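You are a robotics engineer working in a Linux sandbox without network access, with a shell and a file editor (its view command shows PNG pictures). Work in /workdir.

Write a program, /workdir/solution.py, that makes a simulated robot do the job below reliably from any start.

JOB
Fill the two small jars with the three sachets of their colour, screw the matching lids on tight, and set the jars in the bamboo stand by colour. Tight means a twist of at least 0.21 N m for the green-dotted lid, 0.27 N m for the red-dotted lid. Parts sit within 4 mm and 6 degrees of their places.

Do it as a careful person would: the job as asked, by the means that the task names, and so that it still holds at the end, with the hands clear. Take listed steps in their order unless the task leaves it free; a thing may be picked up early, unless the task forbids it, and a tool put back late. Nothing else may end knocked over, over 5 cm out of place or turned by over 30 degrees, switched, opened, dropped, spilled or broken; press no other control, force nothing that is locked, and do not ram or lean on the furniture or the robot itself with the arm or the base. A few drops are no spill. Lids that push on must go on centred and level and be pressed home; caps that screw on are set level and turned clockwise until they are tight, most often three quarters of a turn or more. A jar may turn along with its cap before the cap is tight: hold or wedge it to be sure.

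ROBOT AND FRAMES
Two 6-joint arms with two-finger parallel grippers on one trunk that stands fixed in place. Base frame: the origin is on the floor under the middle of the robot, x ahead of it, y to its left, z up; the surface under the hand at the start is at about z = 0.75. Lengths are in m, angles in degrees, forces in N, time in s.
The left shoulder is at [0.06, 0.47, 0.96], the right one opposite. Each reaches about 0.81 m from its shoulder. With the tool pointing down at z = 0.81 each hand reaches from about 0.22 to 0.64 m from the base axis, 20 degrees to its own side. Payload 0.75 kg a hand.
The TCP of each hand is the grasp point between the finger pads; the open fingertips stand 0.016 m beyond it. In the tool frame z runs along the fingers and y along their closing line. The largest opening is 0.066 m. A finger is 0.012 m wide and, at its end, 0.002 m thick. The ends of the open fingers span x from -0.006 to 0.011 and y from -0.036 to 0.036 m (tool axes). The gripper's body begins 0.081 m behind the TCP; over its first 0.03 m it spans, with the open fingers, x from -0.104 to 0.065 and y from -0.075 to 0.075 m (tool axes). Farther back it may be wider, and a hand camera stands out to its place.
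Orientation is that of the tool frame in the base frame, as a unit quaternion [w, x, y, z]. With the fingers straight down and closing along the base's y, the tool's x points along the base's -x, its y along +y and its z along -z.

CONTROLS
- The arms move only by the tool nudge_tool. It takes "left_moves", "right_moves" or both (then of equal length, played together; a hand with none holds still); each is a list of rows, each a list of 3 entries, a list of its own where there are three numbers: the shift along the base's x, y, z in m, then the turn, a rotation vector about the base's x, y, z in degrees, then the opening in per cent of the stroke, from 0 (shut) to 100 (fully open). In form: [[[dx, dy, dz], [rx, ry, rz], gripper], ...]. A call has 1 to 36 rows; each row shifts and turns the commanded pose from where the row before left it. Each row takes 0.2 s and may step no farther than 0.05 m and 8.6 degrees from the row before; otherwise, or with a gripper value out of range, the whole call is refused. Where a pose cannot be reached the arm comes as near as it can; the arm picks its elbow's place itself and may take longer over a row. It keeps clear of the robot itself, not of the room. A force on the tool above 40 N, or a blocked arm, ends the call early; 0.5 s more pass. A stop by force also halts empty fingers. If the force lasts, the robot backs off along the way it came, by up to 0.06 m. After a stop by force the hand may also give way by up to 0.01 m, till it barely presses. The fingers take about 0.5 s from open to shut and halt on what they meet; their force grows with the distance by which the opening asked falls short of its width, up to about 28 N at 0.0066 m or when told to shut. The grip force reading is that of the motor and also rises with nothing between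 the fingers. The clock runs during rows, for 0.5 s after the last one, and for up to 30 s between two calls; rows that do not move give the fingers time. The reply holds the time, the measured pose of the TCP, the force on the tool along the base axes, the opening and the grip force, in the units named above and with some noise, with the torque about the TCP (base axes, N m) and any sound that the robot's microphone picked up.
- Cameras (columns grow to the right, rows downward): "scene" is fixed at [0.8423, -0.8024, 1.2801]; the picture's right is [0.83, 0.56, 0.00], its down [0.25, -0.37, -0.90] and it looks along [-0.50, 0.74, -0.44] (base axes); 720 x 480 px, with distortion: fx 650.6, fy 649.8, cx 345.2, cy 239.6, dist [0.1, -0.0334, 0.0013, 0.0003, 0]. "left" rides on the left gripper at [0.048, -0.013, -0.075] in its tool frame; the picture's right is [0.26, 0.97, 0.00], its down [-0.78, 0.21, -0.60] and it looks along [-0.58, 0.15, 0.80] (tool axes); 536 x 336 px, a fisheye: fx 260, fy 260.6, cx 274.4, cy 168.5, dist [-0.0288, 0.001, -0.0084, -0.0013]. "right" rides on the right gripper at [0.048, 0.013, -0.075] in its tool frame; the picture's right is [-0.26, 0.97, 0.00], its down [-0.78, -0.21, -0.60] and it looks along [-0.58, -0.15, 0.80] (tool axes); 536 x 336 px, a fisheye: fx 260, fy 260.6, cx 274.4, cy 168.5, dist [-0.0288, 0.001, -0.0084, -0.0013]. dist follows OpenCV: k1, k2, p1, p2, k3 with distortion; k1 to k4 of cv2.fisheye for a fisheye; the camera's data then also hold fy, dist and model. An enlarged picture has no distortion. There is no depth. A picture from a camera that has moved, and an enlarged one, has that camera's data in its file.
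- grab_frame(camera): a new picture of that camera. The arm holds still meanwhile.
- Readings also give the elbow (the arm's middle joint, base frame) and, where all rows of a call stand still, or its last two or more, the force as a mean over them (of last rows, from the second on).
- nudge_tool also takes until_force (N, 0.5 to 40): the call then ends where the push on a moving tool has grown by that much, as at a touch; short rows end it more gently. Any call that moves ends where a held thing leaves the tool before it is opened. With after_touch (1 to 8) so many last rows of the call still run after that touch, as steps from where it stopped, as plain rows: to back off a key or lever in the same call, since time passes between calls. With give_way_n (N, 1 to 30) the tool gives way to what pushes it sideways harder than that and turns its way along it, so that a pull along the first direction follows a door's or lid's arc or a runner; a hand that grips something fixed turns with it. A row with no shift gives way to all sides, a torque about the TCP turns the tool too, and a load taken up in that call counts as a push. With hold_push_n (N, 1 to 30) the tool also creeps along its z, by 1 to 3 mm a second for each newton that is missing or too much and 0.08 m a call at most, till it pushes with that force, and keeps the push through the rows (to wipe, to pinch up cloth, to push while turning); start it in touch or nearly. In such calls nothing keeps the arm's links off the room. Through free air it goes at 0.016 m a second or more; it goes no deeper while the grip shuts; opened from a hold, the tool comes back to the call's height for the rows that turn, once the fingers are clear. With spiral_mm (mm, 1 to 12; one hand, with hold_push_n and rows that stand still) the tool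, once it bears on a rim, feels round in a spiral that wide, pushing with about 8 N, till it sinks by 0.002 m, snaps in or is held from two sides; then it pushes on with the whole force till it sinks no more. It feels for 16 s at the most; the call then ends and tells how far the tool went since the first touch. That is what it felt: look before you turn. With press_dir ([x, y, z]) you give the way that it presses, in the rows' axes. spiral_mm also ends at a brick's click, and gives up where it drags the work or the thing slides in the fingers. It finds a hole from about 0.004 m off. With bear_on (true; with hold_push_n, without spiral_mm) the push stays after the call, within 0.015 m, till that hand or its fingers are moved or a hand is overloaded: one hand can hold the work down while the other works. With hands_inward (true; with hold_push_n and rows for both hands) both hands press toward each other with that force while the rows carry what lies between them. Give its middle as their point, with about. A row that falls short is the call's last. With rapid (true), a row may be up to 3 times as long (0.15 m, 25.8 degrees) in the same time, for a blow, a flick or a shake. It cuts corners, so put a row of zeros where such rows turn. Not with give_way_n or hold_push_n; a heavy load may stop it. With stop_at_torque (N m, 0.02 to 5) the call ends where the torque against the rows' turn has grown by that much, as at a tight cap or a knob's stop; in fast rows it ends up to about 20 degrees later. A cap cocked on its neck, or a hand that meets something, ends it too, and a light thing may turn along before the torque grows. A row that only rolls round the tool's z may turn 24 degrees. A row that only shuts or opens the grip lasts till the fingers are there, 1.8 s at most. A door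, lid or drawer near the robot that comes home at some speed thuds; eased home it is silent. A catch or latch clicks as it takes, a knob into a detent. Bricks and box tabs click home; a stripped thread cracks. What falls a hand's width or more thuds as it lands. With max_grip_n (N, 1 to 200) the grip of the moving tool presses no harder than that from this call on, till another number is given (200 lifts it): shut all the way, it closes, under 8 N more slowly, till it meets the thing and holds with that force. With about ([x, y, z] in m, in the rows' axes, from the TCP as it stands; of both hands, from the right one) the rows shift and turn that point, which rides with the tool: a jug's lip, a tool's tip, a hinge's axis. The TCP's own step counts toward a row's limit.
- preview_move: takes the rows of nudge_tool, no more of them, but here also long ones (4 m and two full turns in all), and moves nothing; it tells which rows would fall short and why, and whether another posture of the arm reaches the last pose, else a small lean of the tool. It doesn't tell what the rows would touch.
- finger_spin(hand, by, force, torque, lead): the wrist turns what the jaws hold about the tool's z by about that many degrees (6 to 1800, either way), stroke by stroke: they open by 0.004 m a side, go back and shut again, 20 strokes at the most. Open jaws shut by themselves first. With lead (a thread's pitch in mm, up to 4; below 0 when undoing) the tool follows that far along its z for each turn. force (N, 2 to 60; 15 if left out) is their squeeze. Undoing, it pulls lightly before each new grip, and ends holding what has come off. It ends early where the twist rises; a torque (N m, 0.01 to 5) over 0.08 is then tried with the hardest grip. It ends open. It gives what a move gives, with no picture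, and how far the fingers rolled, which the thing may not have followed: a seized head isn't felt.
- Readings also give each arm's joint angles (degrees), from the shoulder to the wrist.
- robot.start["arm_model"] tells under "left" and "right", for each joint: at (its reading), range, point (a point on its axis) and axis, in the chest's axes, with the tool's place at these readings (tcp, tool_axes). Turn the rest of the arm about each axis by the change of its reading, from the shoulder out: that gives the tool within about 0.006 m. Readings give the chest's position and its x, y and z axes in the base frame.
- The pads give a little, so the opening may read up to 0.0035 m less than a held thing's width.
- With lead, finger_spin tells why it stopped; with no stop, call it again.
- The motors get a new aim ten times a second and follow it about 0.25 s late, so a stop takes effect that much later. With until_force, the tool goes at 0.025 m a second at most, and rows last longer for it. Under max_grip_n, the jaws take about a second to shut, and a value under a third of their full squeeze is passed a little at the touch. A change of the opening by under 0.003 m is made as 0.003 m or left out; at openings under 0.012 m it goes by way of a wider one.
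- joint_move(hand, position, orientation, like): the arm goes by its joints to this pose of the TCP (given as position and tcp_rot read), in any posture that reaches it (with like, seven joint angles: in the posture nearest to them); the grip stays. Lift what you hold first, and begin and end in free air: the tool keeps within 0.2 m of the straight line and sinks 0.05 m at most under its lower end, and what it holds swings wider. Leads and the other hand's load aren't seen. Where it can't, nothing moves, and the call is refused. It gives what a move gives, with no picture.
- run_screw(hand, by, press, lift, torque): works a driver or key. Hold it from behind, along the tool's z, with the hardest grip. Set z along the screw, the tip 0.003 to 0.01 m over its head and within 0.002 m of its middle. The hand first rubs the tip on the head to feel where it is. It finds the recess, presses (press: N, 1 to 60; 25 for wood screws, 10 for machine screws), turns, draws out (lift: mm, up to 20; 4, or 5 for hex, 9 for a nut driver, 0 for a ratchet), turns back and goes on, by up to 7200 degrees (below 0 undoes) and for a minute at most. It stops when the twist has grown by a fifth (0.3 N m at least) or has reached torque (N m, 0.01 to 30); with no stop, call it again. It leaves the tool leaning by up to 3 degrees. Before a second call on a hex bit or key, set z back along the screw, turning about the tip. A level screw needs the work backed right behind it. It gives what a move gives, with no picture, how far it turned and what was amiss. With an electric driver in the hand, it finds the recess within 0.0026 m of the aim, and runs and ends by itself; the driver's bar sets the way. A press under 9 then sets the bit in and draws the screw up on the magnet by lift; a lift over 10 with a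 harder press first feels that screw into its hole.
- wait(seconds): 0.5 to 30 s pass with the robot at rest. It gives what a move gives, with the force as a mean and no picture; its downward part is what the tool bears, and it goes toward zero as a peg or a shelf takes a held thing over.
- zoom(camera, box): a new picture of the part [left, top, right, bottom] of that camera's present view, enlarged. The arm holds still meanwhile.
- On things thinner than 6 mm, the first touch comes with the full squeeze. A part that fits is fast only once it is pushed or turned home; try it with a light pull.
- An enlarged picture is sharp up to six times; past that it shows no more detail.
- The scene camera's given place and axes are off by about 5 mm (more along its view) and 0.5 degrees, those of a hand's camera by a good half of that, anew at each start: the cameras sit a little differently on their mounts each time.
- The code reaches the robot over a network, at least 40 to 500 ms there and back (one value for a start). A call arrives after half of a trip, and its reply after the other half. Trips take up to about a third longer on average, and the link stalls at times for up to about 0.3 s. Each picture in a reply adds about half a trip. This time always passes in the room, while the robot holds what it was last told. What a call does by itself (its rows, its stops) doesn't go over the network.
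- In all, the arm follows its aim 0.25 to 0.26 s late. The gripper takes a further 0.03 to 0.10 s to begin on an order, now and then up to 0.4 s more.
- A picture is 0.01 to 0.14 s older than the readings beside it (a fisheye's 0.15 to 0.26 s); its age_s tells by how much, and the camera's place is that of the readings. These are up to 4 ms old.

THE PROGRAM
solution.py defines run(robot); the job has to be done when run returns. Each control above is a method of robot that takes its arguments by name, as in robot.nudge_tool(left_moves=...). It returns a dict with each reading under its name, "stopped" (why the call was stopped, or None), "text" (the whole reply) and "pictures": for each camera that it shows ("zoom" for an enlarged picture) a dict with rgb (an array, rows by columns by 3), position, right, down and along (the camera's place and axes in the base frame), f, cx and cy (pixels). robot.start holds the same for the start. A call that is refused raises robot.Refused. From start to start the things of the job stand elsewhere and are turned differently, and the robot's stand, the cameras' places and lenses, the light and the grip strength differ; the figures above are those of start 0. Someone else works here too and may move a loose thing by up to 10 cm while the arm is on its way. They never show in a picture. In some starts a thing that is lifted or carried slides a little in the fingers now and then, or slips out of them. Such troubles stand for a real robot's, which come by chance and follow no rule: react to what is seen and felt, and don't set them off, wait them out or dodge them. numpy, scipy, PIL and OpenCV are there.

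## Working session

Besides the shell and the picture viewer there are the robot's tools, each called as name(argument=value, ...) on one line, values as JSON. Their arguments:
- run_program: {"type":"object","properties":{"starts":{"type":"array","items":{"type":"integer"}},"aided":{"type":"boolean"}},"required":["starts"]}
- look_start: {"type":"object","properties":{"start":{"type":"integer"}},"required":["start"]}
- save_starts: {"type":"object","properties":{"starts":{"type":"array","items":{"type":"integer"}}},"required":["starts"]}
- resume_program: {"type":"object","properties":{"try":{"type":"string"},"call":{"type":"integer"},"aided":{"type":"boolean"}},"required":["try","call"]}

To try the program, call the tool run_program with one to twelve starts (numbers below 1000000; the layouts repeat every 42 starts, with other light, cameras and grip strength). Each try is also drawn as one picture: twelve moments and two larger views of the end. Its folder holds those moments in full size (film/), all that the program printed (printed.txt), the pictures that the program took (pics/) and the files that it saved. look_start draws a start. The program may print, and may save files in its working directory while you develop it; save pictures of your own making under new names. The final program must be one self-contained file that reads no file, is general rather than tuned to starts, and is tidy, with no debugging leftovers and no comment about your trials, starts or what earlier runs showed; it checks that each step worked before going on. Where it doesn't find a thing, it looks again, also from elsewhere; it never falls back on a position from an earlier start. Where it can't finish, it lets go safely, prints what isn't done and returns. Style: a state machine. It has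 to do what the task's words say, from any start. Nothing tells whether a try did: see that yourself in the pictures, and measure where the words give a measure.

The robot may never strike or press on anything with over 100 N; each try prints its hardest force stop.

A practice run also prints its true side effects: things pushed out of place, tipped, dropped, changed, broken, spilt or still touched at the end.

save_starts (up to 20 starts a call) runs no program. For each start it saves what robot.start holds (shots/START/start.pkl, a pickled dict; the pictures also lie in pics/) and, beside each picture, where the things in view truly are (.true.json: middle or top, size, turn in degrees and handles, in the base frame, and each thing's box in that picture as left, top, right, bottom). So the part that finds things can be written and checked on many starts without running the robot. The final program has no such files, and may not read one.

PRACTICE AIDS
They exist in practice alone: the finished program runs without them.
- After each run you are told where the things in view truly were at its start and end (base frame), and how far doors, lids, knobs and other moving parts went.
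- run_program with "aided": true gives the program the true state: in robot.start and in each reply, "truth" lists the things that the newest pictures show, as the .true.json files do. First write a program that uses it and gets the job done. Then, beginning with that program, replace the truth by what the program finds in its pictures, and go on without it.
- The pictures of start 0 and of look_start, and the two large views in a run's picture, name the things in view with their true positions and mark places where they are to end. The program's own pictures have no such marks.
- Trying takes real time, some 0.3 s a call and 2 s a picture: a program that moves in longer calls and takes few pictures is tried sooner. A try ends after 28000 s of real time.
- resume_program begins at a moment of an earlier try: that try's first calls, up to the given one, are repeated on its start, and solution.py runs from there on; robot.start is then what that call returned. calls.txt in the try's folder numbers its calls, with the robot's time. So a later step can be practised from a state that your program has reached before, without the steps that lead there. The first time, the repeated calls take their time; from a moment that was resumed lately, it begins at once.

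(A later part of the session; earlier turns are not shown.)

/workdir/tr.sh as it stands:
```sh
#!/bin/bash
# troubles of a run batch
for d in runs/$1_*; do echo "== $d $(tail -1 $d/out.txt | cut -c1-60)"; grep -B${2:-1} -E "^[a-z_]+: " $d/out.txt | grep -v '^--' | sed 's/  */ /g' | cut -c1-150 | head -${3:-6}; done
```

run_program(starts=[42,43,44,45,46,47,48,49,50,51,52,53], aided=true)

```text
start 42: the program ran to its end; ended at 1206 s after 674 calls; force stops 1, the hardest at 40 N; side effects: none; picture: runs/032_start42/film.png
truly, at the start (base frame, m): bamboo jar stand middle [0.583, -0.164, 0.762], turned -24.0 degrees; small jar middle [0.546, -0.4, 0.817], turned -121.0 degrees; slim tea sachet middle [0.367, 0.037, 0.816], turned -97.0 degrees; slim tea sachet middle [0.354, -0.074, 0.816], turned -97.0 degrees; slim tea sachet middle [0.404, -0.024, 0.816], turned -97.0 degrees; small jar middle [0.507, -0.303, 0.817], turned 137.0 degrees; slim tea sachet middle [0.361, -0.019, 0.816], turned -97.0 degrees; slim tea sachet middle [0.411, 0.032, 0.816], turned -97.0 degrees; slim tea sachet middle [0.397, -0.08, 0.816], turned -97.0 degrees; green-dotted lid middle [0.417, -0.262, 0.758], turned -85.0 degrees; red-dotted lid middle [0.371, -0.359, 0.758], turned -94.0 degrees; sachet rack middle [0.382, -0.021, 0.775], turned -97.0 degrees; kitchen scale tare button middle [0.607, 0.04, 0.769], slid to -0.0 (shut 0.0, open 0.002); cereal bowl middle [0.68, -0.33, 0.784], turned -90.0 degrees; kitchen scale middle [0.69, 0.1, 0.759], turned -87.0 degrees
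truly, at the end (base frame, m): bamboo jar stand middle [0.582, -0.164, 0.762], turned -24.0 degrees; small jar middle [0.54, -0.144, 0.822], turned -107.0 degrees; slim tea sachet middle [0.55, -0.138, 0.82], turned -57.0 degrees; slim tea sachet middle [0.537, -0.149, 0.82], turned -67.0 degrees; slim tea sachet middle [0.544, -0.147, 0.82], turned -67.0 degrees; small jar middle [0.625, -0.183, 0.822], turned 150.0 degrees; slim tea sachet middle [0.627, -0.181, 0.82], turned -86.0 degrees; slim tea sachet middle [0.634, -0.183, 0.82], turned -86.0 degrees; slim tea sachet middle [0.619, -0.184, 0.82], turned -86.0 degrees; green-dotted lid middle [0.54, -0.144, 0.884], turned 57.0 degrees; red-dotted lid middle [0.625, -0.183, 0.884], turned 46.0 degrees; sachet rack middle [0.382, -0.021, 0.775], turned -97.0 degrees
truly, parts that move: kitchen scale tare button slides from 0 (shut) to 2 (open) mm: -0 at the start, -0 to -0 on the way, -0 at the end; top desk pedestal drawer slides from 0 (shut) to 455 (open) mm: 0 at the start, 0 to 0 on the way, 0 at the end; printer print button slides from 0 (shut) to 2 (open) mm: -0 at the start, -0 to -0 on the way, -0 at the end
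troubles 2 left 0 0 0

start 43: the program ran to its end; ended at 1096 s after 608 calls; force stops 0; side effects: none; picture: runs/032_start43/film.png
truly, at the start (base frame, m): bamboo jar stand middle [0.45, 0.017, 0.762], turned 92.0 degrees; small jar middle [0.426, -0.291, 0.817], turned -87.0 degrees; slim tea sachet middle [0.302, 0.187, 0.816], turned -94.0 degrees; slim tea sachet middle [0.294, 0.075, 0.816], turned -94.0 degrees; slim tea sachet middle [0.342, 0.128, 0.816], turned -94.0 degrees; small jar middle [0.615, -0.067, 0.817], turned -19.0 degrees; slim tea sachet middle [0.298, 0.131, 0.816], turned -94.0 degrees; slim tea sachet middle [0.346, 0.184, 0.816], turned -94.0 degrees; slim tea sachet middle [0.338, 0.072, 0.816], turned -94.0 degrees; green-dotted lid middle [0.316, -0.186, 0.758], turned -87.0 degrees; red-dotted lid middle [0.453, -0.131, 0.758], turned -95.0 degrees; sachet rack middle [0.32, 0.129, 0.775], turned -94.0 degrees; kitchen scale tare button middle [0.557, 0.14, 0.769], slid to -0.0 (shut 0.0, open 0.002); kitchen scale middle [0.64, 0.2, 0.759], turned -87.0 degrees; big white box middle [0.641, 0.515, 0.827], turned -92.0 degrees; big parcel middle [0.749, 0.505, 1.015], turned -93.0 degrees
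truly, at the end (base frame, m): bamboo jar stand middle [0.45, 0.017, 0.762], turned 92.0 degrees; small jar middle [0.452, -0.031, 0.822], turned -100.0 degrees; slim tea sachet middle [0.461, -0.026, 0.82], turned -66.0 degrees; slim tea sachet middle [0.448, -0.036, 0.821], turned -72.0 degrees; slim tea sachet middle [0.455, -0.034, 0.82], turned -72.0 degrees; small jar middle [0.449, 0.065, 0.822], turned -10.0 degrees; slim tea sachet middle [0.452, 0.061, 0.82], turned -94.0 degrees; slim tea sachet middle [0.46, 0.065, 0.82], turned -93.0 degrees; slim tea sachet middle [0.445, 0.067, 0.82], turned -94.0 degrees; green-dotted lid middle [0.452, -0.031, 0.884], turned -156.0 degrees; red-dotted lid middle [0.449, 0.065, 0.884], turned -14.0 degrees; sachet rack middle [0.32, 0.129, 0.775], turned -94.0 degrees; kitchen scale tare button middle [0.557, 0.14, 0.769], slid to -0.0 (shut 0.0, open 0.002)
truly, parts that move: kitchen scale tare button slides from 0 (shut) to 2 (open) mm: -0 at the start, -0 to -0 on the way, -0 at the end; dial turns from 0 (shut) to 355 (open) degrees: 0 at the start, 0 to 0 on the way, 0 at the end; printer print button slides from 0 (shut) to 2 (open) mm: -0 at the start, -0 to -0 on the way, -0 at the end; top desk pedestal drawer slides from 0 (shut) to 455 (open) mm: 0 at the start, 0 to 0 on the way, 0 at the end
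troubles 0 left 0 0 0

start 44: the program ran to its end; ended at 1389 s after 641 calls; force stops 0; side effects: none; picture: runs/032_start44/film.png
truly, at the start (base frame, m): bamboo jar stand middle [0.472, -0.125, 0.762], turned 147.0 degrees; small jar middle [0.501, -0.362, 0.817], turned 7.0 degrees; slim tea sachet middle [0.362, 0.201, 0.816], turned -85.0 degrees; slim tea sachet middle [0.371, 0.09, 0.816], turned -85.0 degrees; slim tea sachet middle [0.41, 0.149, 0.816], turned -85.0 degrees; small jar middle [0.495, -0.266, 0.817], turned 0.0 degrees; slim tea sachet middle [0.367, 0.146, 0.816], turned -85.0 degrees; slim tea sachet middle [0.406, 0.205, 0.816], turned -85.0 degrees; slim tea sachet middle [0.415, 0.094, 0.816], turned -85.0 degrees; green-dotted lid middle [0.345, -0.265, 0.758], turned -90.0 degrees; red-dotted lid middle [0.337, -0.35, 0.758], turned -95.0 degrees; sachet rack middle [0.389, 0.148, 0.775], turned -85.0 degrees; kitchen scale tare button middle [0.557, 0.041, 0.769], slid to -0.0 (shut 0.0, open 0.002); kitchen scale middle [0.64, 0.1, 0.759], turned -87.0 degrees; cereal bowl middle [0.63, -0.33, 0.784], turned -90.0 degrees
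truly, at the end (base frame, m): bamboo jar stand middle [0.472, -0.125, 0.762], turned 147.0 degrees; small jar middle [0.513, -0.15, 0.822], turned 25.0 degrees; slim tea sachet middle [0.523, -0.143, 0.82], turned -53.0 degrees; slim tea sachet middle [0.508, -0.154, 0.82], turned -54.0 degrees; slim tea sachet middle [0.519, -0.15, 0.82], turned -55.0 degrees; small jar middle [0.433, -0.098, 0.822], turned 9.0 degrees; slim tea sachet middle [0.436, -0.101, 0.82], turned -68.0 degrees; slim tea sachet middle [0.442, -0.095, 0.82], turned -68.0 degrees; slim tea sachet middle [0.428, -0.1, 0.82], turned -68.0 degrees; green-dotted lid middle [0.513, -0.15, 0.884], turned 42.0 degrees; red-dotted lid middle [0.433, -0.098, 0.884], turned 33.0 degrees; sachet rack middle [0.389, 0.147, 0.775], turned -85.0 degrees
truly, parts that move: kitchen scale tare button slides from 0 (shut) to 2 (open) mm: -0 at the start, -0 to -0 on the way, -0 at the end; dial turns from 0 (shut) to 355 (open) degrees: 0 at the start, 0 to 0 on the way, 0 at the end; top desk pedestal drawer slides from 0 (shut) to 455 (open) mm: 0 at the start, 0 to 0 on the way, 0 at the end
troubles 1 left 0 0 0

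start 45: the program ran to its end; ended at 1067 s after 574 calls; force stops 0; side effects: none; picture: runs/032_start45/film.png
truly, at the start (base frame, m): bamboo jar stand middle [0.516, -0.186, 0.762], turned 25.0 degrees; small jar middle [0.476, -0.421, 0.817], turned 59.0 degrees; slim tea sachet middle [0.346, 0.13, 0.816], turned -101.0 degrees; slim tea sachet middle [0.326, 0.02, 0.816], turned -101.0 degrees; slim tea sachet middle [0.379, 0.067, 0.816], turned -101.0 degrees; small jar middle [0.433, -0.318, 0.817], turned -67.0 degrees; slim tea sachet middle [0.336, 0.075, 0.816], turned -101.0 degrees; slim tea sachet middle [0.39, 0.122, 0.816], turned -101.0 degrees; slim tea sachet middle [0.369, 0.012, 0.816], turned -101.0 degrees; green-dotted lid middle [0.326, -0.311, 0.758], turned -81.0 degrees; red-dotted lid middle [0.327, -0.447, 0.758], turned -78.0 degrees; sachet rack middle [0.358, 0.071, 0.775], turned -101.0 degrees; kitchen scale tare button middle [0.557, -0.01, 0.769], slid to -0.0 (shut 0.0, open 0.002); cereal bowl middle [0.63, -0.38, 0.784], turned -90.0 degrees
truly, at the end (base frame, m): bamboo jar stand middle [0.516, -0.186, 0.762], turned 25.0 degrees; small jar middle [0.474, -0.207, 0.822], turned 112.0 degrees; slim tea sachet middle [0.479, -0.198, 0.82], turned -34.0 degrees; slim tea sachet middle [0.47, -0.21, 0.82], turned -34.0 degrees; slim tea sachet middle [0.473, -0.202, 0.82], turned -34.0 degrees; small jar middle [0.559, -0.166, 0.822], turned -60.0 degrees; slim tea sachet middle [0.562, -0.168, 0.82], turned -48.0 degrees; slim tea sachet middle [0.565, -0.16, 0.82], turned -48.0 degrees; slim tea sachet middle [0.553, -0.17, 0.82], turned -49.0 degrees; green-dotted lid middle [0.474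, -0.207, 0.884], turned 91.0 degrees; red-dotted lid middle [0.559, -0.166, 0.884], turned 107.0 degrees; sachet rack middle [0.358, 0.071, 0.775], turned -101.0 degrees
truly, parts that move: kitchen scale tare button slides from 0 (shut) to 2 (open) mm: -0 at the start, -0 to -0 on the way, -0 at the end; printer print button slides from 0 (shut) to 2 (open) mm: -0 at the start, -0 to -0 on the way, -0 at the end
troubles 0 left 0 0 0

start 46: the program ran to its end; ended at 1129 s after 572 calls; force stops 0; side effects: none; picture: runs/032_start46/film.png
truly, at the start (base frame, m): bamboo jar stand middle [0.397, -0.088, 0.762], turned 28.0 degrees; small jar middle [0.427, -0.328, 0.817], turned -71.0 degrees; slim tea sachet middle [0.374, 0.177, 0.816], turned -97.0 degrees; slim tea sachet middle [0.36, 0.066, 0.816], turned -97.0 degrees; slim tea sachet middle [0.411, 0.116, 0.816], turned -97.0 degrees; small jar middle [0.473, -0.22, 0.817], turned 3.0 degrees; slim tea sachet middle [0.367, 0.122, 0.816], turned -97.0 degrees; slim tea sachet middle [0.418, 0.172, 0.816], turned -97.0 degrees; slim tea sachet middle [0.403, 0.061, 0.816], turned -97.0 degrees; green-dotted lid middle [0.339, -0.216, 0.758], turned -85.0 degrees; red-dotted lid middle [0.345, -0.315, 0.758], turned -90.0 degrees; sachet rack middle [0.389, 0.119, 0.775], turned -97.0 degrees; kitchen scale tare button middle [0.557, 0.09, 0.769], slid to -0.0 (shut 0.0, open 0.002); cereal bowl middle [0.63, -0.28, 0.784], turned -90.0 degrees; kitchen scale middle [0.64, 0.15, 0.759], turned -87.0 degrees
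truly, at the end (base frame, m): bamboo jar stand middle [0.397, -0.088, 0.762], turned 28.0 degrees; small jar middle [0.357, -0.11, 0.822], turned -54.0 degrees; slim tea sachet middle [0.363, -0.102, 0.82], turned -44.0 degrees; slim tea sachet middle [0.353, -0.115, 0.82], turned -44.0 degrees; slim tea sachet middle [0.359, -0.109, 0.82], turned -44.0 degrees; small jar middle [0.439, -0.066, 0.822], turned 12.0 degrees; slim tea sachet middle [0.439, -0.065, 0.82], turned -67.0 degrees; slim tea sachet middle [0.447, -0.063, 0.82], turned -67.0 degrees; slim tea sachet middle [0.432, -0.069, 0.82], turned -67.0 degrees; green-dotted lid middle [0.357, -0.11, 0.884], turned 41.0 degrees; red-dotted lid middle [0.439, -0.066, 0.884], turned 35.0 degrees; sachet rack middle [0.389, 0.119, 0.775], turned -97.0 degrees
truly, parts that move: kitchen scale tare button slides from 0 (shut) to 2 (open) mm: -0 at the start, -0 to -0 on the way, -0 at the end; top desk pedestal drawer slides from 0 (shut) to 455 (open) mm: 0 at the start, 0 to 0 on the way, 0 at the end
troubles 0 left 0 0 0

start 47: the program ran to its end; ended at 2308 s after 1120 calls; force stops 0; side effects: none; picture: runs/032_start47/film.png
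truly, at the start (base frame, m): bamboo jar stand middle [0.5, 0.017, 0.762], turned 175.0 degrees; small jar middle [0.531, -0.272, 0.817], turned -44.0 degrees; slim tea sachet middle [0.497, 0.237, 0.816], turned -90.0 degrees; slim tea sachet middle [0.497, 0.125, 0.816], turned -90.0 degrees; slim tea sachet middle [0.541, 0.182, 0.816], turned -90.0 degrees; small jar middle [0.59, -0.158, 0.817], turned -19.0 degrees; slim tea sachet middle [0.497, 0.181, 0.816], turned -90.0 degrees; slim tea sachet middle [0.541, 0.238, 0.816], turned -90.0 degrees; slim tea sachet middle [0.541, 0.126, 0.816], turned -90.0 degrees; green-dotted lid middle [0.499, -0.103, 0.758], turned -108.0 degrees; red-dotted lid middle [0.445, -0.265, 0.758], turned -90.0 degrees; sachet rack middle [0.519, 0.181, 0.775], turned -90.0 degrees; kitchen scale tare button middle [0.657, 0.14, 0.769], slid to -0.0 (shut 0.0, open 0.002); kitchen scale middle [0.74, 0.2, 0.759], turned -87.0 degrees
truly, at the end (base frame, m): bamboo jar stand middle [0.5, 0.017, 0.762], turned 175.0 degrees; small jar middle [0.406, -0.149, 0.817], turned 38.0 degrees; slim tea sachet middle [0.415, -0.145, 0.815], turned -57.0 degrees; slim tea sachet middle [0.403, -0.155, 0.815], turned -55.0 degrees; slim tea sachet middle [0.409, -0.151, 0.815], turned -55.0 degrees; small jar middle [0.39, 0.12, 0.817], turned 68.0 degrees; slim tea sachet middle [0.395, 0.122, 0.815], turned -43.0 degrees; slim tea sachet middle [0.398, 0.129, 0.815], turned -43.0 degrees; slim tea sachet middle [0.39, 0.115, 0.815], turned -43.0 degrees; green-dotted lid middle [0.406, -0.149, 0.879], turned -30.0 degrees; red-dotted lid middle [0.445, -0.265, 0.758], turned -90.0 degrees; sachet rack middle [0.519, 0.181, 0.775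], turned -90.0 degrees
truly, parts that move: kitchen scale tare button slides from 0 (shut) to 2 (open) mm: -0 at the start, -0 to -0 on the way, -0 at the end; top desk pedestal drawer slides from 0 (shut) to 455 (open) mm: 0 at the start, 0 to 0 on the way, 0 at the end; printer print button slides from 0 (shut) to 2 (open) mm: -0 at the start, -0 to -0 on the way, -0 at the end; printer power button slides from 0 (shut) to 2 (open) mm: -0 at the start, -0 to -0 on the way, -0 at the end
troubles 0 left 0 1 2

start 48: the program ran to its end; ended at 1279 s after 606 calls; force stops 0; side effects: none; picture: runs/032_start48/film.png
truly, at the start (base frame, m): bamboo jar stand middle [0.486, -0.221, 0.762], turned 42.0 degrees; small jar middle [0.399, -0.495, 0.817], turned -141.0 degrees; slim tea sachet middle [0.334, 0.084, 0.816], turned -106.0 degrees; slim tea sachet middle [0.304, -0.024, 0.816], turned -106.0 degrees; slim tea sachet middle [0.361, 0.018, 0.816], turned -106.0 degrees; small jar middle [0.41, -0.363, 0.817], turned 99.0 degrees; slim tea sachet middle [0.319, 0.03, 0.816], turned -106.0 degrees; slim tea sachet middle [0.377, 0.072, 0.816], turned -106.0 degrees; slim tea sachet middle [0.346, -0.036, 0.816], turned -106.0 degrees; green-dotted lid middle [0.289, -0.329, 0.758], turned -101.0 degrees; red-dotted lid middle [0.293, -0.489, 0.758], turned -72.0 degrees; sachet rack middle [0.34, 0.024, 0.775], turned -106.0 degrees; kitchen scale tare button middle [0.507, -0.059, 0.769], slid to -0.0 (shut 0.0, open 0.002); kitchen scale middle [0.59, 0.0, 0.759], turned -87.0 degrees; cereal bowl middle [0.58, -0.43, 0.784], turned -90.0 degrees; big white box middle [0.591, 0.315, 0.827], turned -92.0 degrees
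truly, at the end (base frame, m): bamboo jar stand middle [0.486, -0.221, 0.762], turned 42.0 degrees; small jar middle [0.451, -0.252, 0.822], turned -157.0 degrees; slim tea sachet middle [0.463, -0.246, 0.82], turned -60.0 degrees; slim tea sachet middle [0.449, -0.258, 0.821], turned -71.0 degrees; slim tea sachet middle [0.456, -0.255, 0.82], turned -71.0 degrees; small jar middle [0.521, -0.19, 0.822], turned 92.0 degrees; slim tea sachet middle [0.524, -0.19, 0.82], turned -66.0 degrees; slim tea sachet middle [0.531, -0.186, 0.82], turned -66.0 degrees; slim tea sachet middle [0.517, -0.193, 0.82], turned -66.0 degrees; green-dotted lid middle [0.451, -0.252, 0.884], turned 9.0 degrees; red-dotted lid middle [0.521, -0.19, 0.884], turned 100.0 degrees; sachet rack middle [0.341, 0.024, 0.775], turned -106.0 degrees; big white box middle [0.591, 0.315, 0.827], turned -92.0 degrees; cereal bowl middle [0.58, -0.43, 0.784], turned -90.0 degrees; kitchen scale tare button middle [0.507, -0.059, 0.769], slid to -0.0 (shut 0.0, open 0.002)
truly, parts that move: kitchen scale tare button slides from 0 (shut) to 2 (open) mm: -0 at the start, -0 to -0 on the way, -0 at the end; controller grip button slides from 0 (shut) to 3 (open) mm: -0 at the start, -0 to -0 on the way, -0 at the end; printer print button slides from 0 (shut) to 2 (open) mm: -0 at the start, -0 to -0 on the way, -0 at the end; printer power button slides from 0 (shut) to 2 (open) mm: -0 at the start, -0 to -0 on the way, -0 at the end
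troubles 0 left 0 0 0

start 49: the program ran to its end; ended at 1175 s after 627 calls; force stops 0; side effects: none; picture: runs/032_start49/film.png
truly, at the start (base frame, m): bamboo jar stand middle [0.563, -0.069, 0.762], turned -19.0 degrees; small jar middle [0.556, -0.323, 0.817], turned 14.0 degrees; slim tea sachet middle [0.373, 0.115, 0.816], turned -101.0 degrees; slim tea sachet middle [0.353, 0.004, 0.816], turned -101.0 degrees; slim tea sachet middle [0.406, 0.051, 0.816], turned -101.0 degrees; small jar middle [0.556, -0.192, 0.817], turned -86.0 degrees; slim tea sachet middle [0.363, 0.059, 0.816], turned -101.0 degrees; slim tea sachet middle [0.417, 0.106, 0.816], turned -101.0 degrees; slim tea sachet middle [0.396, -0.004, 0.816], turned -101.0 degrees; green-dotted lid middle [0.395, -0.211, 0.758], turned -91.0 degrees; red-dotted lid middle [0.388, -0.297, 0.758], turned -94.0 degrees; sachet rack middle [0.385, 0.055, 0.775], turned -101.0 degrees; kitchen scale tare button middle [0.607, 0.09, 0.769], slid to -0.0 (shut 0.0, open 0.002); cereal bowl middle [0.68, -0.28, 0.784], turned -90.0 degrees; kitchen scale middle [0.69, 0.15, 0.759], turned -87.0 degrees
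truly, at the end (base frame, m): bamboo jar stand middle [0.564, -0.069, 0.762], turned -19.0 degrees; small jar middle [0.519, -0.054, 0.822], turned 49.0 degrees; slim tea sachet middle [0.529, -0.046, 0.82], turned -52.0 degrees; slim tea sachet middle [0.519, -0.058, 0.82], turned -53.0 degrees; slim tea sachet middle [0.523, -0.051, 0.82], turned -53.0 degrees; small jar middle [0.61, -0.085, 0.822], turned -83.0 degrees; slim tea sachet middle [0.61, -0.082, 0.82], turned -75.0 degrees; slim tea sachet middle [0.618, -0.083, 0.82], turned -75.0 degrees; slim tea sachet middle [0.603, -0.088, 0.82], turned -75.0 degrees; green-dotted lid middle [0.519, -0.054, 0.884], turned 52.0 degrees; red-dotted lid middle [0.61, -0.085, 0.884], turned 5.0 degrees; sachet rack middle [0.385, 0.055, 0.775], turned -101.0 degrees
truly, parts that move: kitchen scale tare button slides from 0 (shut) to 2 (open) mm: -0 at the start, -0 to -0 on the way, -0 at the end; top desk pedestal drawer slides from 0 (shut) to 455 (open) mm: 0 at the start, 0 to 0 on the way, 0 at the end; dial turns from 0 (shut) to 355 (open) degrees: 0 at the start, 0 to 0 on the way, 0 at the end; printer print button slides from 0 (shut) to 2 (open) mm: -0 at the start, -0 to -0 on the way, -0 at the end
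troubles 1 left 0 0 0

start 50: the program ran to its end; ended at 919 s after 545 calls; force stops 0; side effects: none; picture: runs/032_start50/film.png
truly, at the start (base frame, m): bamboo jar stand middle [0.392, -0.071, 0.762], turned -111.0 degrees; small jar middle [0.486, -0.333, 0.817], turned -180.0 degrees; slim tea sachet middle [0.433, 0.207, 0.816], turned -91.0 degrees; slim tea sachet middle [0.432, 0.095, 0.816], turned -91.0 degrees; slim tea sachet middle [0.477, 0.15, 0.816], turned -91.0 degrees; small jar middle [0.45, -0.235, 0.817], turned -67.0 degrees; slim tea sachet middle [0.433, 0.151, 0.816], turned -91.0 degrees; slim tea sachet middle [0.477, 0.206, 0.816], turned -91.0 degrees; slim tea sachet middle [0.476, 0.094, 0.816], turned -91.0 degrees; green-dotted lid middle [0.361, -0.218, 0.758], turned -88.0 degrees; red-dotted lid middle [0.324, -0.349, 0.758], turned -76.0 degrees; sachet rack middle [0.455, 0.151, 0.775], turned -91.0 degrees; kitchen scale tare button middle [0.557, 0.09, 0.769], slid to -0.0 (shut 0.0, open 0.002); cereal bowl middle [0.63, -0.28, 0.784], turned -90.0 degrees; kitchen scale middle [0.64, 0.15, 0.759], turned -87.0 degrees
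truly, at the end (base frame, m): bamboo jar stand middle [0.392, -0.071, 0.762], turned -111.0 degrees; small jar middle [0.41, -0.027, 0.822], turned -105.0 degrees; slim tea sachet middle [0.411, -0.015, 0.82], turned -4.0 degrees; slim tea sachet middle [0.409, -0.033, 0.82], turned 0.0 degrees; slim tea sachet middle [0.406, -0.025, 0.82], turned 3.0 degrees; small jar middle [0.375, -0.115, 0.822], turned -57.0 degrees; slim tea sachet middle [0.38, -0.114, 0.82], turned -47.0 degrees; slim tea sachet middle [0.383, -0.107, 0.82], turned -46.0 degrees; slim tea sachet middle [0.371, -0.116, 0.82], turned -47.0 degrees; green-dotted lid middle [0.41, -0.027, 0.884], turned 144.0 degrees; red-dotted lid middle [0.375, -0.115, 0.884], turned 78.0 degrees; sachet rack middle [0.455, 0.151, 0.775], turned -91.0 degrees
truly, parts that move: kitchen scale tare button slides from 0 (shut) to 2 (open) mm: -0 at the start, -0 to -0 on the way, -0 at the end; printer power button slides from 0 (shut) to 2 (open) mm: -0 at the start, -0 to -0 on the way, -0 at the end; dial turns from 0 (shut) to 355 (open) degrees: 0 at the start, 0 to 0 on the way, 0 at the end; printer print button slides from 0 (shut) to 2 (open) mm: -0 at the start, -0 to -0 on the way, -0 at the end
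troubles 0 left 0 0 0

start 51: the program ran to its end; ended at 1032 s after 607 calls; force stops 0; side effects: none; picture: runs/032_start51/film.png
truly, at the start (base frame, m): bamboo jar stand middle [0.516, -0.06, 0.762], turned 7.0 degrees; small jar middle [0.379, -0.222, 0.817], turned -121.0 degrees; slim tea sachet middle [0.362, 0.237, 0.816], turned -102.0 degrees; slim tea sachet middle [0.34, 0.127, 0.816], turned -102.0 degrees; slim tea sachet middle [0.394, 0.173, 0.816], turned -102.0 degrees; small jar middle [0.493, -0.18, 0.817], turned 165.0 degrees; slim tea sachet middle [0.351, 0.182, 0.816], turned -102.0 degrees; slim tea sachet middle [0.406, 0.228, 0.816], turned -102.0 degrees; slim tea sachet middle [0.383, 0.118, 0.816], turned -102.0 degrees; green-dotted lid middle [0.346, -0.073, 0.758], turned -121.0 degrees; red-dotted lid middle [0.389, -0.32, 0.758], turned -71.0 degrees; sachet rack middle [0.373, 0.177, 0.775], turned -102.0 degrees; kitchen scale tare button middle [0.557, 0.09, 0.769], slid to -0.0 (shut 0.0, open 0.002); cereal bowl middle [0.63, -0.28, 0.784], turned -90.0 degrees; kitchen scale middle [0.64, 0.15, 0.759], turned -87.0 degrees
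truly, at the end (base frame, m): bamboo jar stand middle [0.516, -0.06, 0.762], turned 6.0 degrees; small jar middle [0.471, -0.065, 0.822], turned -129.0 degrees; slim tea sachet middle [0.477, -0.059, 0.82], turned -49.0 degrees; slim tea sachet middle [0.465, -0.07, 0.82], turned -49.0 degrees; slim tea sachet middle [0.473, -0.067, 0.82], turned -49.0 degrees; small jar middle [0.564, -0.055, 0.822], turned -174.0 degrees; slim tea sachet middle [0.568, -0.056, 0.82], turned -56.0 degrees; slim tea sachet middle [0.572, -0.048, 0.82], turned -52.0 degrees; slim tea sachet middle [0.56, -0.059, 0.82], turned -56.0 degrees; green-dotted lid middle [0.471, -0.065, 0.884], turned -118.0 degrees; red-dotted lid middle [0.564, -0.055, 0.884], turned 84.0 degrees; sachet rack middle [0.373, 0.177, 0.775], turned -102.0 degrees
truly, parts that move: kitchen scale tare button slides from 0 (shut) to 2 (open) mm: -0 at the start, -0 to -0 on the way, -0 at the end; dial turns from 0 (shut) to 355 (open) degrees: 0 at the start, 0 to 0 on the way, 0 at the end; top desk pedestal drawer slides from 0 (shut) to 455 (open) mm: 0 at the start, 0 to 0 on the way, 0 at the end; printer print button slides from 0 (shut) to 2 (open) mm: -0 at the start, -0 to -0 on the way, -0 at the end
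troubles 1 left 0 0 0

start 52: the program ran to its end; ended at 1191 s after 633 calls; force stops 0; side effects: none; picture: runs/032_start52/film.png
truly, at the start (base frame, m): bamboo jar stand middle [0.603, -0.085, 0.762], turned 56.0 degrees; small jar middle [0.489, -0.351, 0.817], turned -165.0 degrees; slim tea sachet middle [0.442, 0.23, 0.816], turned -96.0 degrees; slim tea sachet middle [0.429, 0.118, 0.816], turned -96.0 degrees; slim tea sachet middle [0.479, 0.169, 0.816], turned -96.0 degrees; small jar middle [0.447, -0.248, 0.817], turned 177.0 degrees; slim tea sachet middle [0.435, 0.174, 0.816], turned -96.0 degrees; slim tea sachet middle [0.486, 0.225, 0.816], turned -96.0 degrees; slim tea sachet middle [0.473, 0.113, 0.816], turned -96.0 degrees; green-dotted lid middle [0.37, -0.22, 0.758], turned -86.0 degrees; red-dotted lid middle [0.378, -0.324, 0.758], turned -76.0 degrees; sachet rack middle [0.457, 0.172, 0.775], turned -96.0 degrees; kitchen scale tare button middle [0.607, 0.09, 0.769], slid to -0.0 (shut 0.0, open 0.002); kitchen scale middle [0.69, 0.15, 0.759], turned -87.0 degrees
truly, at the end (base frame, m): bamboo jar stand middle [0.603, -0.086, 0.762], turned 56.0 degrees; small jar middle [0.577, -0.125, 0.822], turned 167.0 degrees; slim tea sachet middle [0.586, -0.127, 0.82], turned -106.0 degrees; slim tea sachet middle [0.572, -0.123, 0.82], turned -106.0 degrees; slim tea sachet middle [0.579, -0.127, 0.82], turned -106.0 degrees; small jar middle [0.63, -0.046, 0.822], turned 148.0 degrees; slim tea sachet middle [0.633, -0.048, 0.82], turned -92.0 degrees; slim tea sachet middle [0.64, -0.046, 0.82], turned -91.0 degrees; slim tea sachet middle [0.625, -0.048, 0.82], turned -92.0 degrees; green-dotted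 lid middle [0.577, -0.125, 0.884], turned 37.0 degrees; red-dotted lid middle [0.63, -0.046, 0.884], turned 58.0 degrees; sachet rack middle [0.457, 0.172, 0.775], turned -96.0 degrees
truly, parts that move: kitchen scale tare button slides from 0 (shut) to 2 (open) mm: -0 at the start, -0 to -0 on the way, -0 at the end; top desk pedestal drawer slides from 0 (shut) to 455 (open) mm: 0 at the start, 0 to 0 on the way, 0 at the end; printer print button slides from 0 (shut) to 2 (open) mm: -0 at the start, -0 to -0 on the way, -0 at the end
troubles 1 left 0 0 0

start 53: the program ran to its end; ended at 953 s after 575 calls; force stops 0; side effects: none; picture: runs/032_start53/film.png
truly, at the start (base frame, m): bamboo jar stand middle [0.447, -0.108, 0.762], turned -42.0 degrees; small jar middle [0.49, -0.377, 0.817], turned -135.0 degrees; slim tea sachet middle [0.34, 0.19, 0.816], turned -79.0 degrees; slim tea sachet middle [0.361, 0.08, 0.816], turned -79.0 degrees; slim tea sachet middle [0.393, 0.144, 0.816], turned -79.0 degrees; small jar middle [0.493, -0.265, 0.817], turned -156.0 degrees; slim tea sachet middle [0.35, 0.135, 0.816], turned -79.0 degrees; slim tea sachet middle [0.383, 0.199, 0.816], turned -79.0 degrees; slim tea sachet middle [0.404, 0.089, 0.816], turned -79.0 degrees; green-dotted lid middle [0.307, -0.281, 0.758], turned -73.0 degrees; red-dotted lid middle [0.375, -0.379, 0.758], turned -83.0 degrees; sachet rack middle [0.372, 0.14, 0.775], turned -79.0 degrees; kitchen scale tare button middle [0.557, 0.04, 0.769], slid to -0.0 (shut 0.0, open 0.002); kitchen scale middle [0.64, 0.1, 0.759], turned -87.0 degrees; cereal bowl middle [0.63, -0.33, 0.784], turned -90.0 degrees
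truly, at the end (base frame, m): bamboo jar stand middle [0.447, -0.109, 0.762], turned -42.0 degrees; small jar middle [0.414, -0.077, 0.822], turned -76.0 degrees; slim tea sachet middle [0.42, -0.07, 0.82], turned -43.0 degrees; slim tea sachet middle [0.411, -0.082, 0.82], turned -43.0 degrees; slim tea sachet middle [0.413, -0.074, 0.82], turned -43.0 degrees; small jar middle [0.483, -0.14, 0.822], turned -152.0 degrees; slim tea sachet middle [0.486, -0.138, 0.82], turned -75.0 degrees; slim tea sachet middle [0.493, -0.137, 0.82], turned -74.0 degrees; slim tea sachet middle [0.479, -0.143, 0.82], turned -75.0 degrees; green-dotted lid middle [0.414, -0.077, 0.884], turned 74.0 degrees; red-dotted lid middle [0.483, -0.14, 0.884], turned 49.0 degrees; sachet rack middle [0.372, 0.14, 0.775], turned -79.0 degrees
truly, parts that move: kitchen scale tare button slides from 0 (shut) to 2 (open) mm: -0 at the start, -0 to -0 on the way, -0 at the end; printer print button slides from 0 (shut) to 2 (open) mm: -0 at the start, -0 to -0 on the way, -0 at the end
troubles 0 left 0 0 0
```

```bash
cd /workdir && ./tr.sh 032 2>&1 | head -80; grep -v "^ " runs/032_start47/out.txt | sed -n 25,70p; cat tmp/allfake.out
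```

```text
== runs/032_start42 cpu 52.07183274 t 1206.1
 #466 settle r 1 calls [0.6 1.1 0.9] [ 0.3 -0. 0.3] q [ 50. 16. 97. 0. 65. -150.]
set_lid: the right arm was stopped: stopped in row 7 (left hand): the force on the tool passed its limit at 40 N (the readings are from after the stop
 #610 sight r stand OK cov 1.00 odd 0.9 saw [-0.7 -0.4 0.9] now [ 583.3 -165.4 0.2] y-24 t0.0 ERR [ 1.3 -1.4 0.2] tilt 0/0.0
take_jar: the right arm fell short in row 1 (row 1: joint 6 at its end (1 is at the shoulder); short by 0.007 m and 5.0 degrees)
== runs/032_start43 cpu 70.789977053 t 1096.4
== runs/032_start44 cpu 65.76025319 t 1388.6
 #410 sight r green jar OK cov 0.64 odd 0.4 saw [ 0.1 0.3 -0. ] now [ 510.3 -420.4 23.8] y6 t0.3 ERR [ 2.5 -1.6 -0.2] tilt 0/0.3
put_jar: the green jar has slipped out
== runs/032_start45 cpu 58.569401164 t 1067.0
== runs/032_start46 cpu 53.32946188 t 1128.8
== runs/032_start47 cpu 737.300780572 t 2308.0
== runs/032_start48 cpu 85.728486982 t 1278.9
== runs/032_start49 cpu 56.088987509 t 1174.4
 #411 sight r green jar OK cov 0.66 odd 2.0 saw [ 0.6 0. -24.8] now [ 557.6 -374.3 -0. ] y11 t0.2 ERR [ 1.3 -4.3 -0. ] tilt 0/0.2
take_jar: the green jar has slid in the fingers
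== runs/032_start50 cpu 38.717214143 t 918.5
== runs/032_start51 cpu 70.195640647 t 1032.3
 #378 sight r green jar OK cov 0.73 odd 2.0 saw [ -1.7 1.6 -23.8] now [ 540.6 -373.1 1. ] y26 t1.0 ERR [-5. -4.2 1. ] tilt 1/1.0
take_jar: the green jar has slid in the fingers
== runs/032_start52 cpu 57.374369719 t 1190.6
 #538 sight r red jar OK cov 0.84 odd 2.1 saw [ 0.2 0.1 -25. ] now [ 558.1 -271.7 1. ] y23 t0.4 ERR [1.3 2.8 0. ] tilt 0/0.4
take_jar: the red jar has slid in the fingers
== runs/032_start53 cpu 54.981102614 t 953.2
#232 insert_sachet green jar t 405 open 5.8 56.8
#243 release_sachet green jar t 428 open 5.8 56.8
#246 pick_sachet green jar t 433 open 19.7 56.8
#255 insert_sachet green jar t 452 open 6.1 56.8
#268 release_sachet green jar t 479 open 6.1 56.8
#271 put_jar green jar t 483 open 20.0 56.8
#284 choose_step green jar t 508 open 20.0 66.1
#284 steady_jar green jar t 508 open 20.0 66.1
#293 pick_lid green jar t 540 open 56.8 66.1
#308 lift_lid green jar t 570 open 56.8 58.3
#310 set_lid green jar t 572 open 56.8 58.3
#318 screw_lid green jar t 588 open 56.5 58.3
#363 choose_step green jar t 647 open 66.1 66.1
#363 take_jar green jar t 647 open 66.1 66.1
#377 choose_step green jar t 692 open 66.1 57.4
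#377 put_jar green jar t 692 open 66.1 57.4
#386 choose_step green jar t 709 open 66.1 66.1
#386 take_jar green jar t 709 open 66.1 66.1
#396 choose_step green jar t 734 open 66.1 57.4
#396 put_jar green jar t 734 open 66.1 57.4
#405 choose_step green jar t 751 open 66.1 66.1
#405 take_jar green jar t 751 open 66.1 66.1
#414 choose_step green jar t 774 open 66.1 57.4
#414 put_jar green jar t 774 open 66.1 57.4
#424 choose_step green jar t 792 open 66.1 66.1
#424 take_jar green jar t 792 open 66.1 66.1
#433 choose_step green jar t 814 open 66.1 57.4
#433 put_jar green jar t 814 open 66.1 57.4
#441 choose_step green jar t 829 open 66.1 66.1
#441 take_jar green jar t 829 open 66.1 66.1
#448 choose_step green jar t 849 open 66.1 57.4
#448 put_jar green jar t 849 open 66.1 57.4
#457 choose_step green jar t 865 open 66.1 66.1
#457 take_jar green jar t 865 open 66.1 66.1
#470 choose_step green jar t 894 open 66.1 57.4
#470 put_jar green jar t 894 open 66.1 57.4
#480 choose_step green jar t 912 open 66.1 66.1
#480 take_jar green jar t 912 open 66.1 66.1
#487 choose_step green jar t 931 open 66.1 57.4
#487 put_jar green jar t 931 open 66.1 57.4
#497 choose_step green jar t 948 open 66.1 66.1
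#497 take_jar green jar t 948 open 66.1 66.1
#505 choose_step green jar t 970 open 66.1 57.4
#505 put_jar green jar t 970 open 66.1 57.4
#513 choose_step green jar t 984 open 66.1 66.1
#513 take_jar green jar t 984 open 66.1 66.1
0 done steR mvR mvG steG SR SG cpu 22 slowest 2.5 sim 750 carry 3.2 hi 0.30 {}
1 done steR mvR mvG steG SR SG cpu 46 slowest 12.9 sim 719 carry 2.8 hi 0.37 {}
2 done steR mvR mvG steG SG SR cpu 34 slowest 11.7 sim 718 carry 3.1 hi 0.00 {}
3 done steR mvG steG SR SG cpu 38 slowest 11.9 sim 711 carry 2.7 hi 0.00 {}
4 done steR mvR mvG steG SR SG cpu 29 slowest 7.7 sim 717 carry 2.8 hi 0.00 {}
5 done steR mvR mvG steG SG SR cpu 18 slowest 2.5 sim 732 carry 2.8 hi 0.00 {}
6 done steR mvG steG SR SG cpu 41 slowest 9.4 sim 726 carry 2.7 hi 0.44 {}
7 done steR mvR mvG steG SR SG cpu 28 slowest 5.5 sim 736 carry 2.9 hi 0.41 {}
8 done steR mvG steG SG SR cpu 21 slowest 2.7 sim 687 carry 2.3 hi 0.00 {}
9 done steR mvR mvG steG SR SG cpu 51 slowest 14.2 sim 717 carry 2.9 hi 0.63 {}
10 done steR mvR mvG steG SR SG cpu 27 slowest 6.1 sim 726 carry 3.2 hi 0.59 {}
11 done steR mvR mvG steG SG SR cpu 28 slowest 7.8 sim 719 carry 2.9 hi 0.00 {}
12 done steR mvR mvG steG SG SR cpu 19 slowest 3.1 sim 733 carry 3.2 hi 0.00 {}
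13 done steR mvR mvG steG SR SG cpu 38 slowest 13.4 sim 715 carry 2.6 hi 0.00 {}
14 done steR mvR mvG steG SG SR cpu 29 slowest 9.4 sim 716 carry 2.7 hi 0.00 {}
15 done steR mvR mvG steG SR SG cpu 31 slowest 10.7 sim 726 carry 2.6 hi 0.00 {}
16 done steG mvR steR SG SR cpu 20 slowest 3.9 sim 686 carry 2.3 hi 0.00 {}
17 done steR mvR mvG steG SG SR cpu 31 slowest 6.9 sim 732 carry 2.8 hi 0.00 {}
18 done steR mvG steG SG SR cpu 21 slowest 4.4 sim 674 carry 2.2 hi 0.00 {}
19 done steR mvR mvG steG SG SR cpu 28 slowest 6.1 sim 745 carry 3.3 hi 0.00 {}
20 done steR mvR mvG steG SR SG cpu 36 slowest 12.7 sim 722 carry 2.6 hi 0.00 {}
21 done steR mvR mvG steG SR SG cpu 43 slowest 15.0 sim 711 carry 2.8 hi 0.49 {}
22 done steR mvR mvG steG SR SG cpu 29 slowest 7.9 sim 725 carry 2.9 hi 0.00 {}
23 done steR mvR mvG steG SG SR cpu 24 slowest 6.5 sim 739 carry 2.9 hi 0.00 {}
24 done steR mvR mvG steG SG SR cpu 44 slowest 13.3 sim 732 carry 3.0 hi 0.00 {}
25 done steR mvR mvG steG SR SG cpu 31 slowest 8.7 sim 706 carry 3.1 hi 0.00 {}
26 done steR mvR mvG steG SG SR cpu 21 slowest 4.0 sim 761 carry 3.3 hi 0.00 {'bowl': (11, 'take_jar', 'right')}
27 done steR mvR mvG steG SG SR cpu 21 slowest 3.8 sim 742 carry 3.1 hi 0.00 {'box': (8, 'pick_sachet', 'left')}
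28 done steR mvR mvG steG SG SR cpu 53 slowest 9.4 sim 759 carry 3.5 hi 0.90 {}
29 done steR mvR mvG steG SR SG cpu 32 slowest 7.2 sim 740 carry 3.3 hi 1.06 {}
30 done steR mvR mvG steG SG SR cpu 40 slowest 9.5 sim 723 carry 3.0 hi 0.00 {}
31 done steR mvR mvG steG SG SR cpu 26 slowest 4.8 sim 718 carry 3.2 hi 0.46 {}
32 done steR mvR mvG steG SG SR cpu 24 slowest 4.1 sim 754 carry 3.2 hi 0.00 {}
33 done steR mvR mvG steG SR SG cpu 23 slowest 6.0 sim 751 carry 2.9 hi 0.00 {}
34 done steR mvR mvG steG SR SG cpu 28 slowest 5.0 sim 724 carry 2.6 hi 0.00 {}
35 done steR mvR mvG steG SG SR cpu 31 slowest 6.1 sim 748 carry 3.1 hi 0.00 {}
36 done steR mvR mvG steG SG SR cpu 15 slowest 2.9 sim 717 carry 3.1 hi 0.00 {}
37 done steR mvG steG SR SG cpu 32 slowest 6.8 sim 707 carry 2.6 hi 0.42 {}
38 done steR mvR mvG steG SG SR cpu 38 slowest 13.8 sim 721 carry 2.9 hi 0.00 {}
39 done steR mvG steG SG SR cpu 21 slowest 3.8 sim 687 carry 2.9 hi 0.00 {'bowl': (10, 'stand_jar', 'right')}
```

View /workdir/runs/032_start47/film.png

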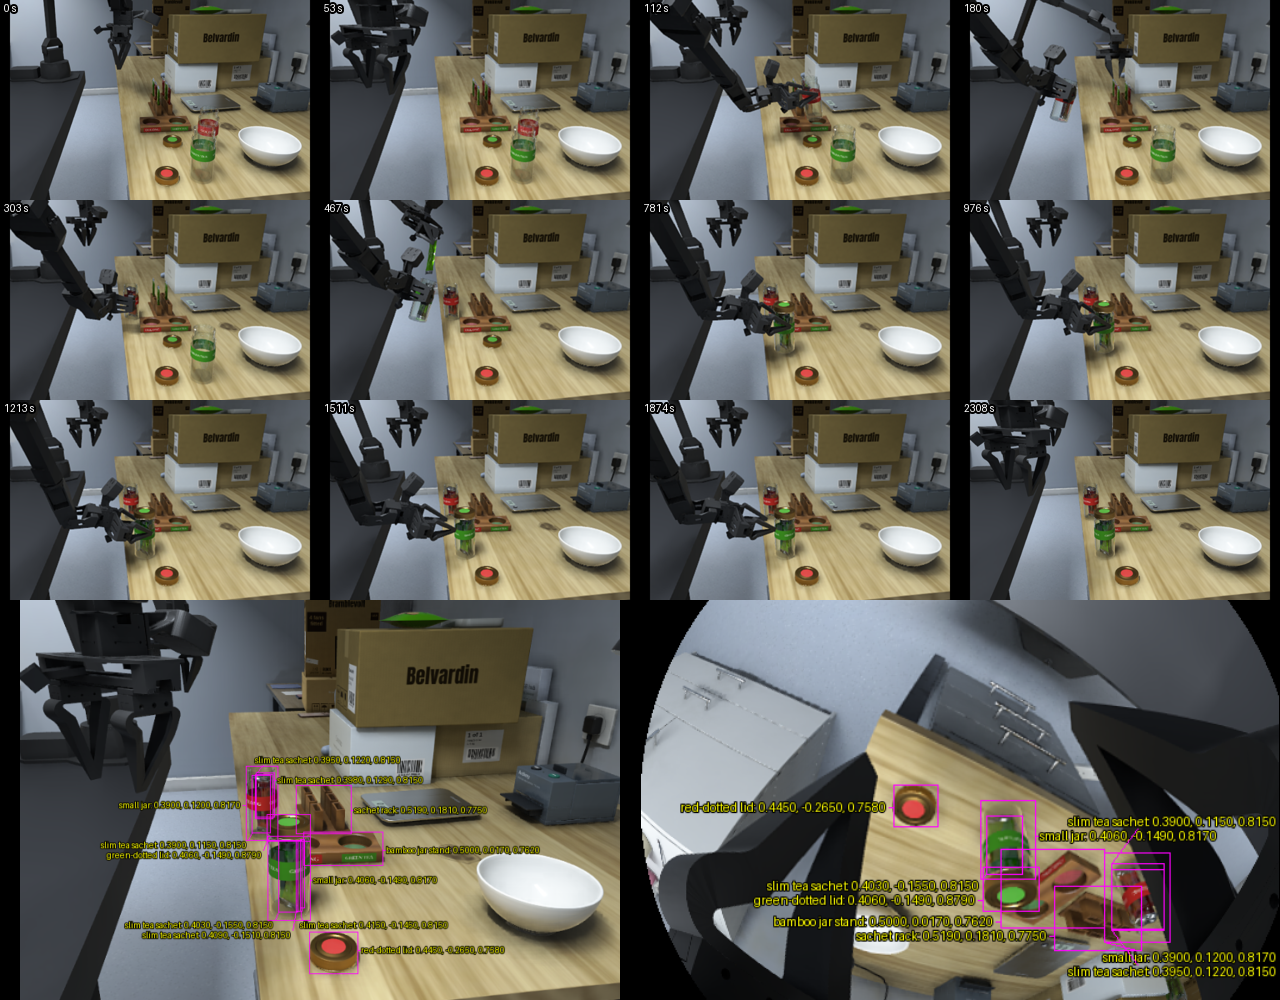

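```bash
cd /workdir && cat devdata.py | head -60; grep -v "^ " runs/032_start47/out.txt | sed -n 1,24p
```

```text
from lib import *
import pickle,glob,json
np.set_printoptions(suppress=True,linewidth=220,precision=1)
class Rb: pass
def load(run):
    """robot stub, dict call no. -> (camera, data dict with path, last readings), log"""
    r=Rb(); r.start=pickle.load(open(run+'/start.pkl','rb')); log=pickle.load(open(run+'/log.pkl','rb'))
    files=sorted(glob.glob(run+'/pics/*.png'),key=lambda f:int(f.split('/')[-1].split('_')[0]))[3:]; pics={}; fi=0; last=r.start
    for i,(n,k,rep) in enumerate(log):
        if 'left_position' in rep: last=rep
        for c,p in (rep.get('pictures') or {}).items():
            pics[i+1]=(k.get('camera'),dict(p,path=files[fi],kind=n),last); fi+=1
    return r,pics,log
def pic(scene,entry):
    cam,d,last=entry; d=dict(d,rgb=cv2.imread(d['path'])[...,::-1])
    for a in scene.arms: a._read(last)
    if cam=='scene': return None,Picture(d)
    a=scene.arms[cam=='right']; return a,a._picture(d)
def image(p): return np.ascontiguousarray(p.rgb[...,::-1].astype(np.uint8))
def draw(p,thing,pose,im=None,col=(255,0,255),view=None):
    im=image(p) if im is None else im
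    for k,pts,o in thing.outline(apply(inverse(pose),p.eye)):
        if len(pts):
            pts=apply(pose,pts)
            if view: pts=pts[view(pts)]
            for u in p.pixels(pts): cv2.circle(im,(int(u[0]*16),int(u[1]*16)),16,col,-1,cv2.LINE_AA,4)
    return im
def tile(ims,cols,path='tmp/m.png',scale=1.0,labels=None):
    ims=[cv2.resize(i,None,fx=scale,fy=scale,interpolation=cv2.INTER_AREA) for i in ims]; h=max(i.shape[0] for i in ims); w=max(i.shape[1] for i in ims)
    out=np.zeros((h*-(-len(ims)//cols),w*cols,3),np.uint8)
    for n,i in enumerate(ims):
        if labels: cv2.putText(i,str(labels[n]),(3,14),0,0.5,(0,255,255),1)
        out[n//cols*h:n//cols*h+i.shape[0],n%cols*w:n%cols*w+i.shape[1]]=i
    cv2.imwrite(path,out)
def pz(p): return '%s y%.1f t%.1f' % (p[:3, 3] * 1000 - [0, 0, 750], heading(p[:3, 0]) / DEG, tilt(p) / DEG)
def restore(run, call):
    """job at the last state begun at or before this call, with the arms' readings of that call"""
    r,pics,log=load('runs/'+run); job=Job(r); sc=job.scene; S=pickle.load(open('runs/'+run+'/survey.pkl','rb'))
    n,name,snap=[s for s in S['states'] if s[0]<=call][-1]; snap=pickle.loads(snap); M=sc.arms+sc.things
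    sc.state[:]=snap['state']; sc.doubt=snap['doubt']
    for t,(a,h,c) in zip(sc.things,snap['things']): t.anchor,t.holder,t.colour=a,(M[h] if h is not None else None),c; t.is_missed=False
    for a,(j,c,g,l,d) in zip(sc.arms,snap['arms']): a.joints,a.command,a.grip,a.lag,a.lag_doubt=j,c,g,l,d
    last=[rep for _,_,rep in log[:call] if 'left_position' in rep][-1]
    for a in sc.arms: a._read(last)
    job.jar=snap['jar'] and sc.jars[snap['jar']]; job.sachet=None if snap['sachet'] is None else sc.sachets[snap['sachet']]; job.tight={sc.jars[c] for c in snap['tight']}
    if S['table']: job.plan.table=TableMap.__new__(TableMap); job.plan.table.__dict__.update(S['table'])
    return job,pics,log
#0 survey  t 0 open 66.1 66.1
#75 find_again  t 80 open 66.1 66.1
#76 choose_step  t 84 open 66.1 66.1
#76 take_jar red jar t 84 open 66.1 66.1
#87 choose_step red jar t 107 open 66.1 56.5
#87 present_jar red jar t 107 open 66.1 56.5
#99 pick_sachet red jar t 122 open 66.1 56.5
#107 insert_sachet red jar t 142 open 5.8 56.5
#118 release_sachet red jar t 165 open 5.8 56.5
#121 pick_sachet red jar t 169 open 19.7 56.5
#130 insert_sachet red jar t 189 open 5.8 56.5
#139 release_sachet red jar t 207 open 5.8 56.5
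#142 pick_sachet red jar t 211 open 19.7 56.5
#149 insert_sachet red jar t 228 open 5.8 56.5
#159 release_sachet red jar t 250 open 5.8 56.5
#162 put_jar red jar t 254 open 19.7 56.5
#175 choose_step red jar t 301 open 19.7 66.1
#175 take_jar green jar t 301 open 19.7 66.1
#185 choose_step green jar t 321 open 19.7 57.1
#185 present_jar green jar t 321 open 19.7 57.1
#199 pick_sachet green jar t 338 open 19.7 57.1
#207 insert_sachet green jar t 356 open 5.8 56.8
#221 release_sachet green jar t 382 open 5.8 56.8
#224 pick_sachet green jar t 386 open 19.7 56.8
```

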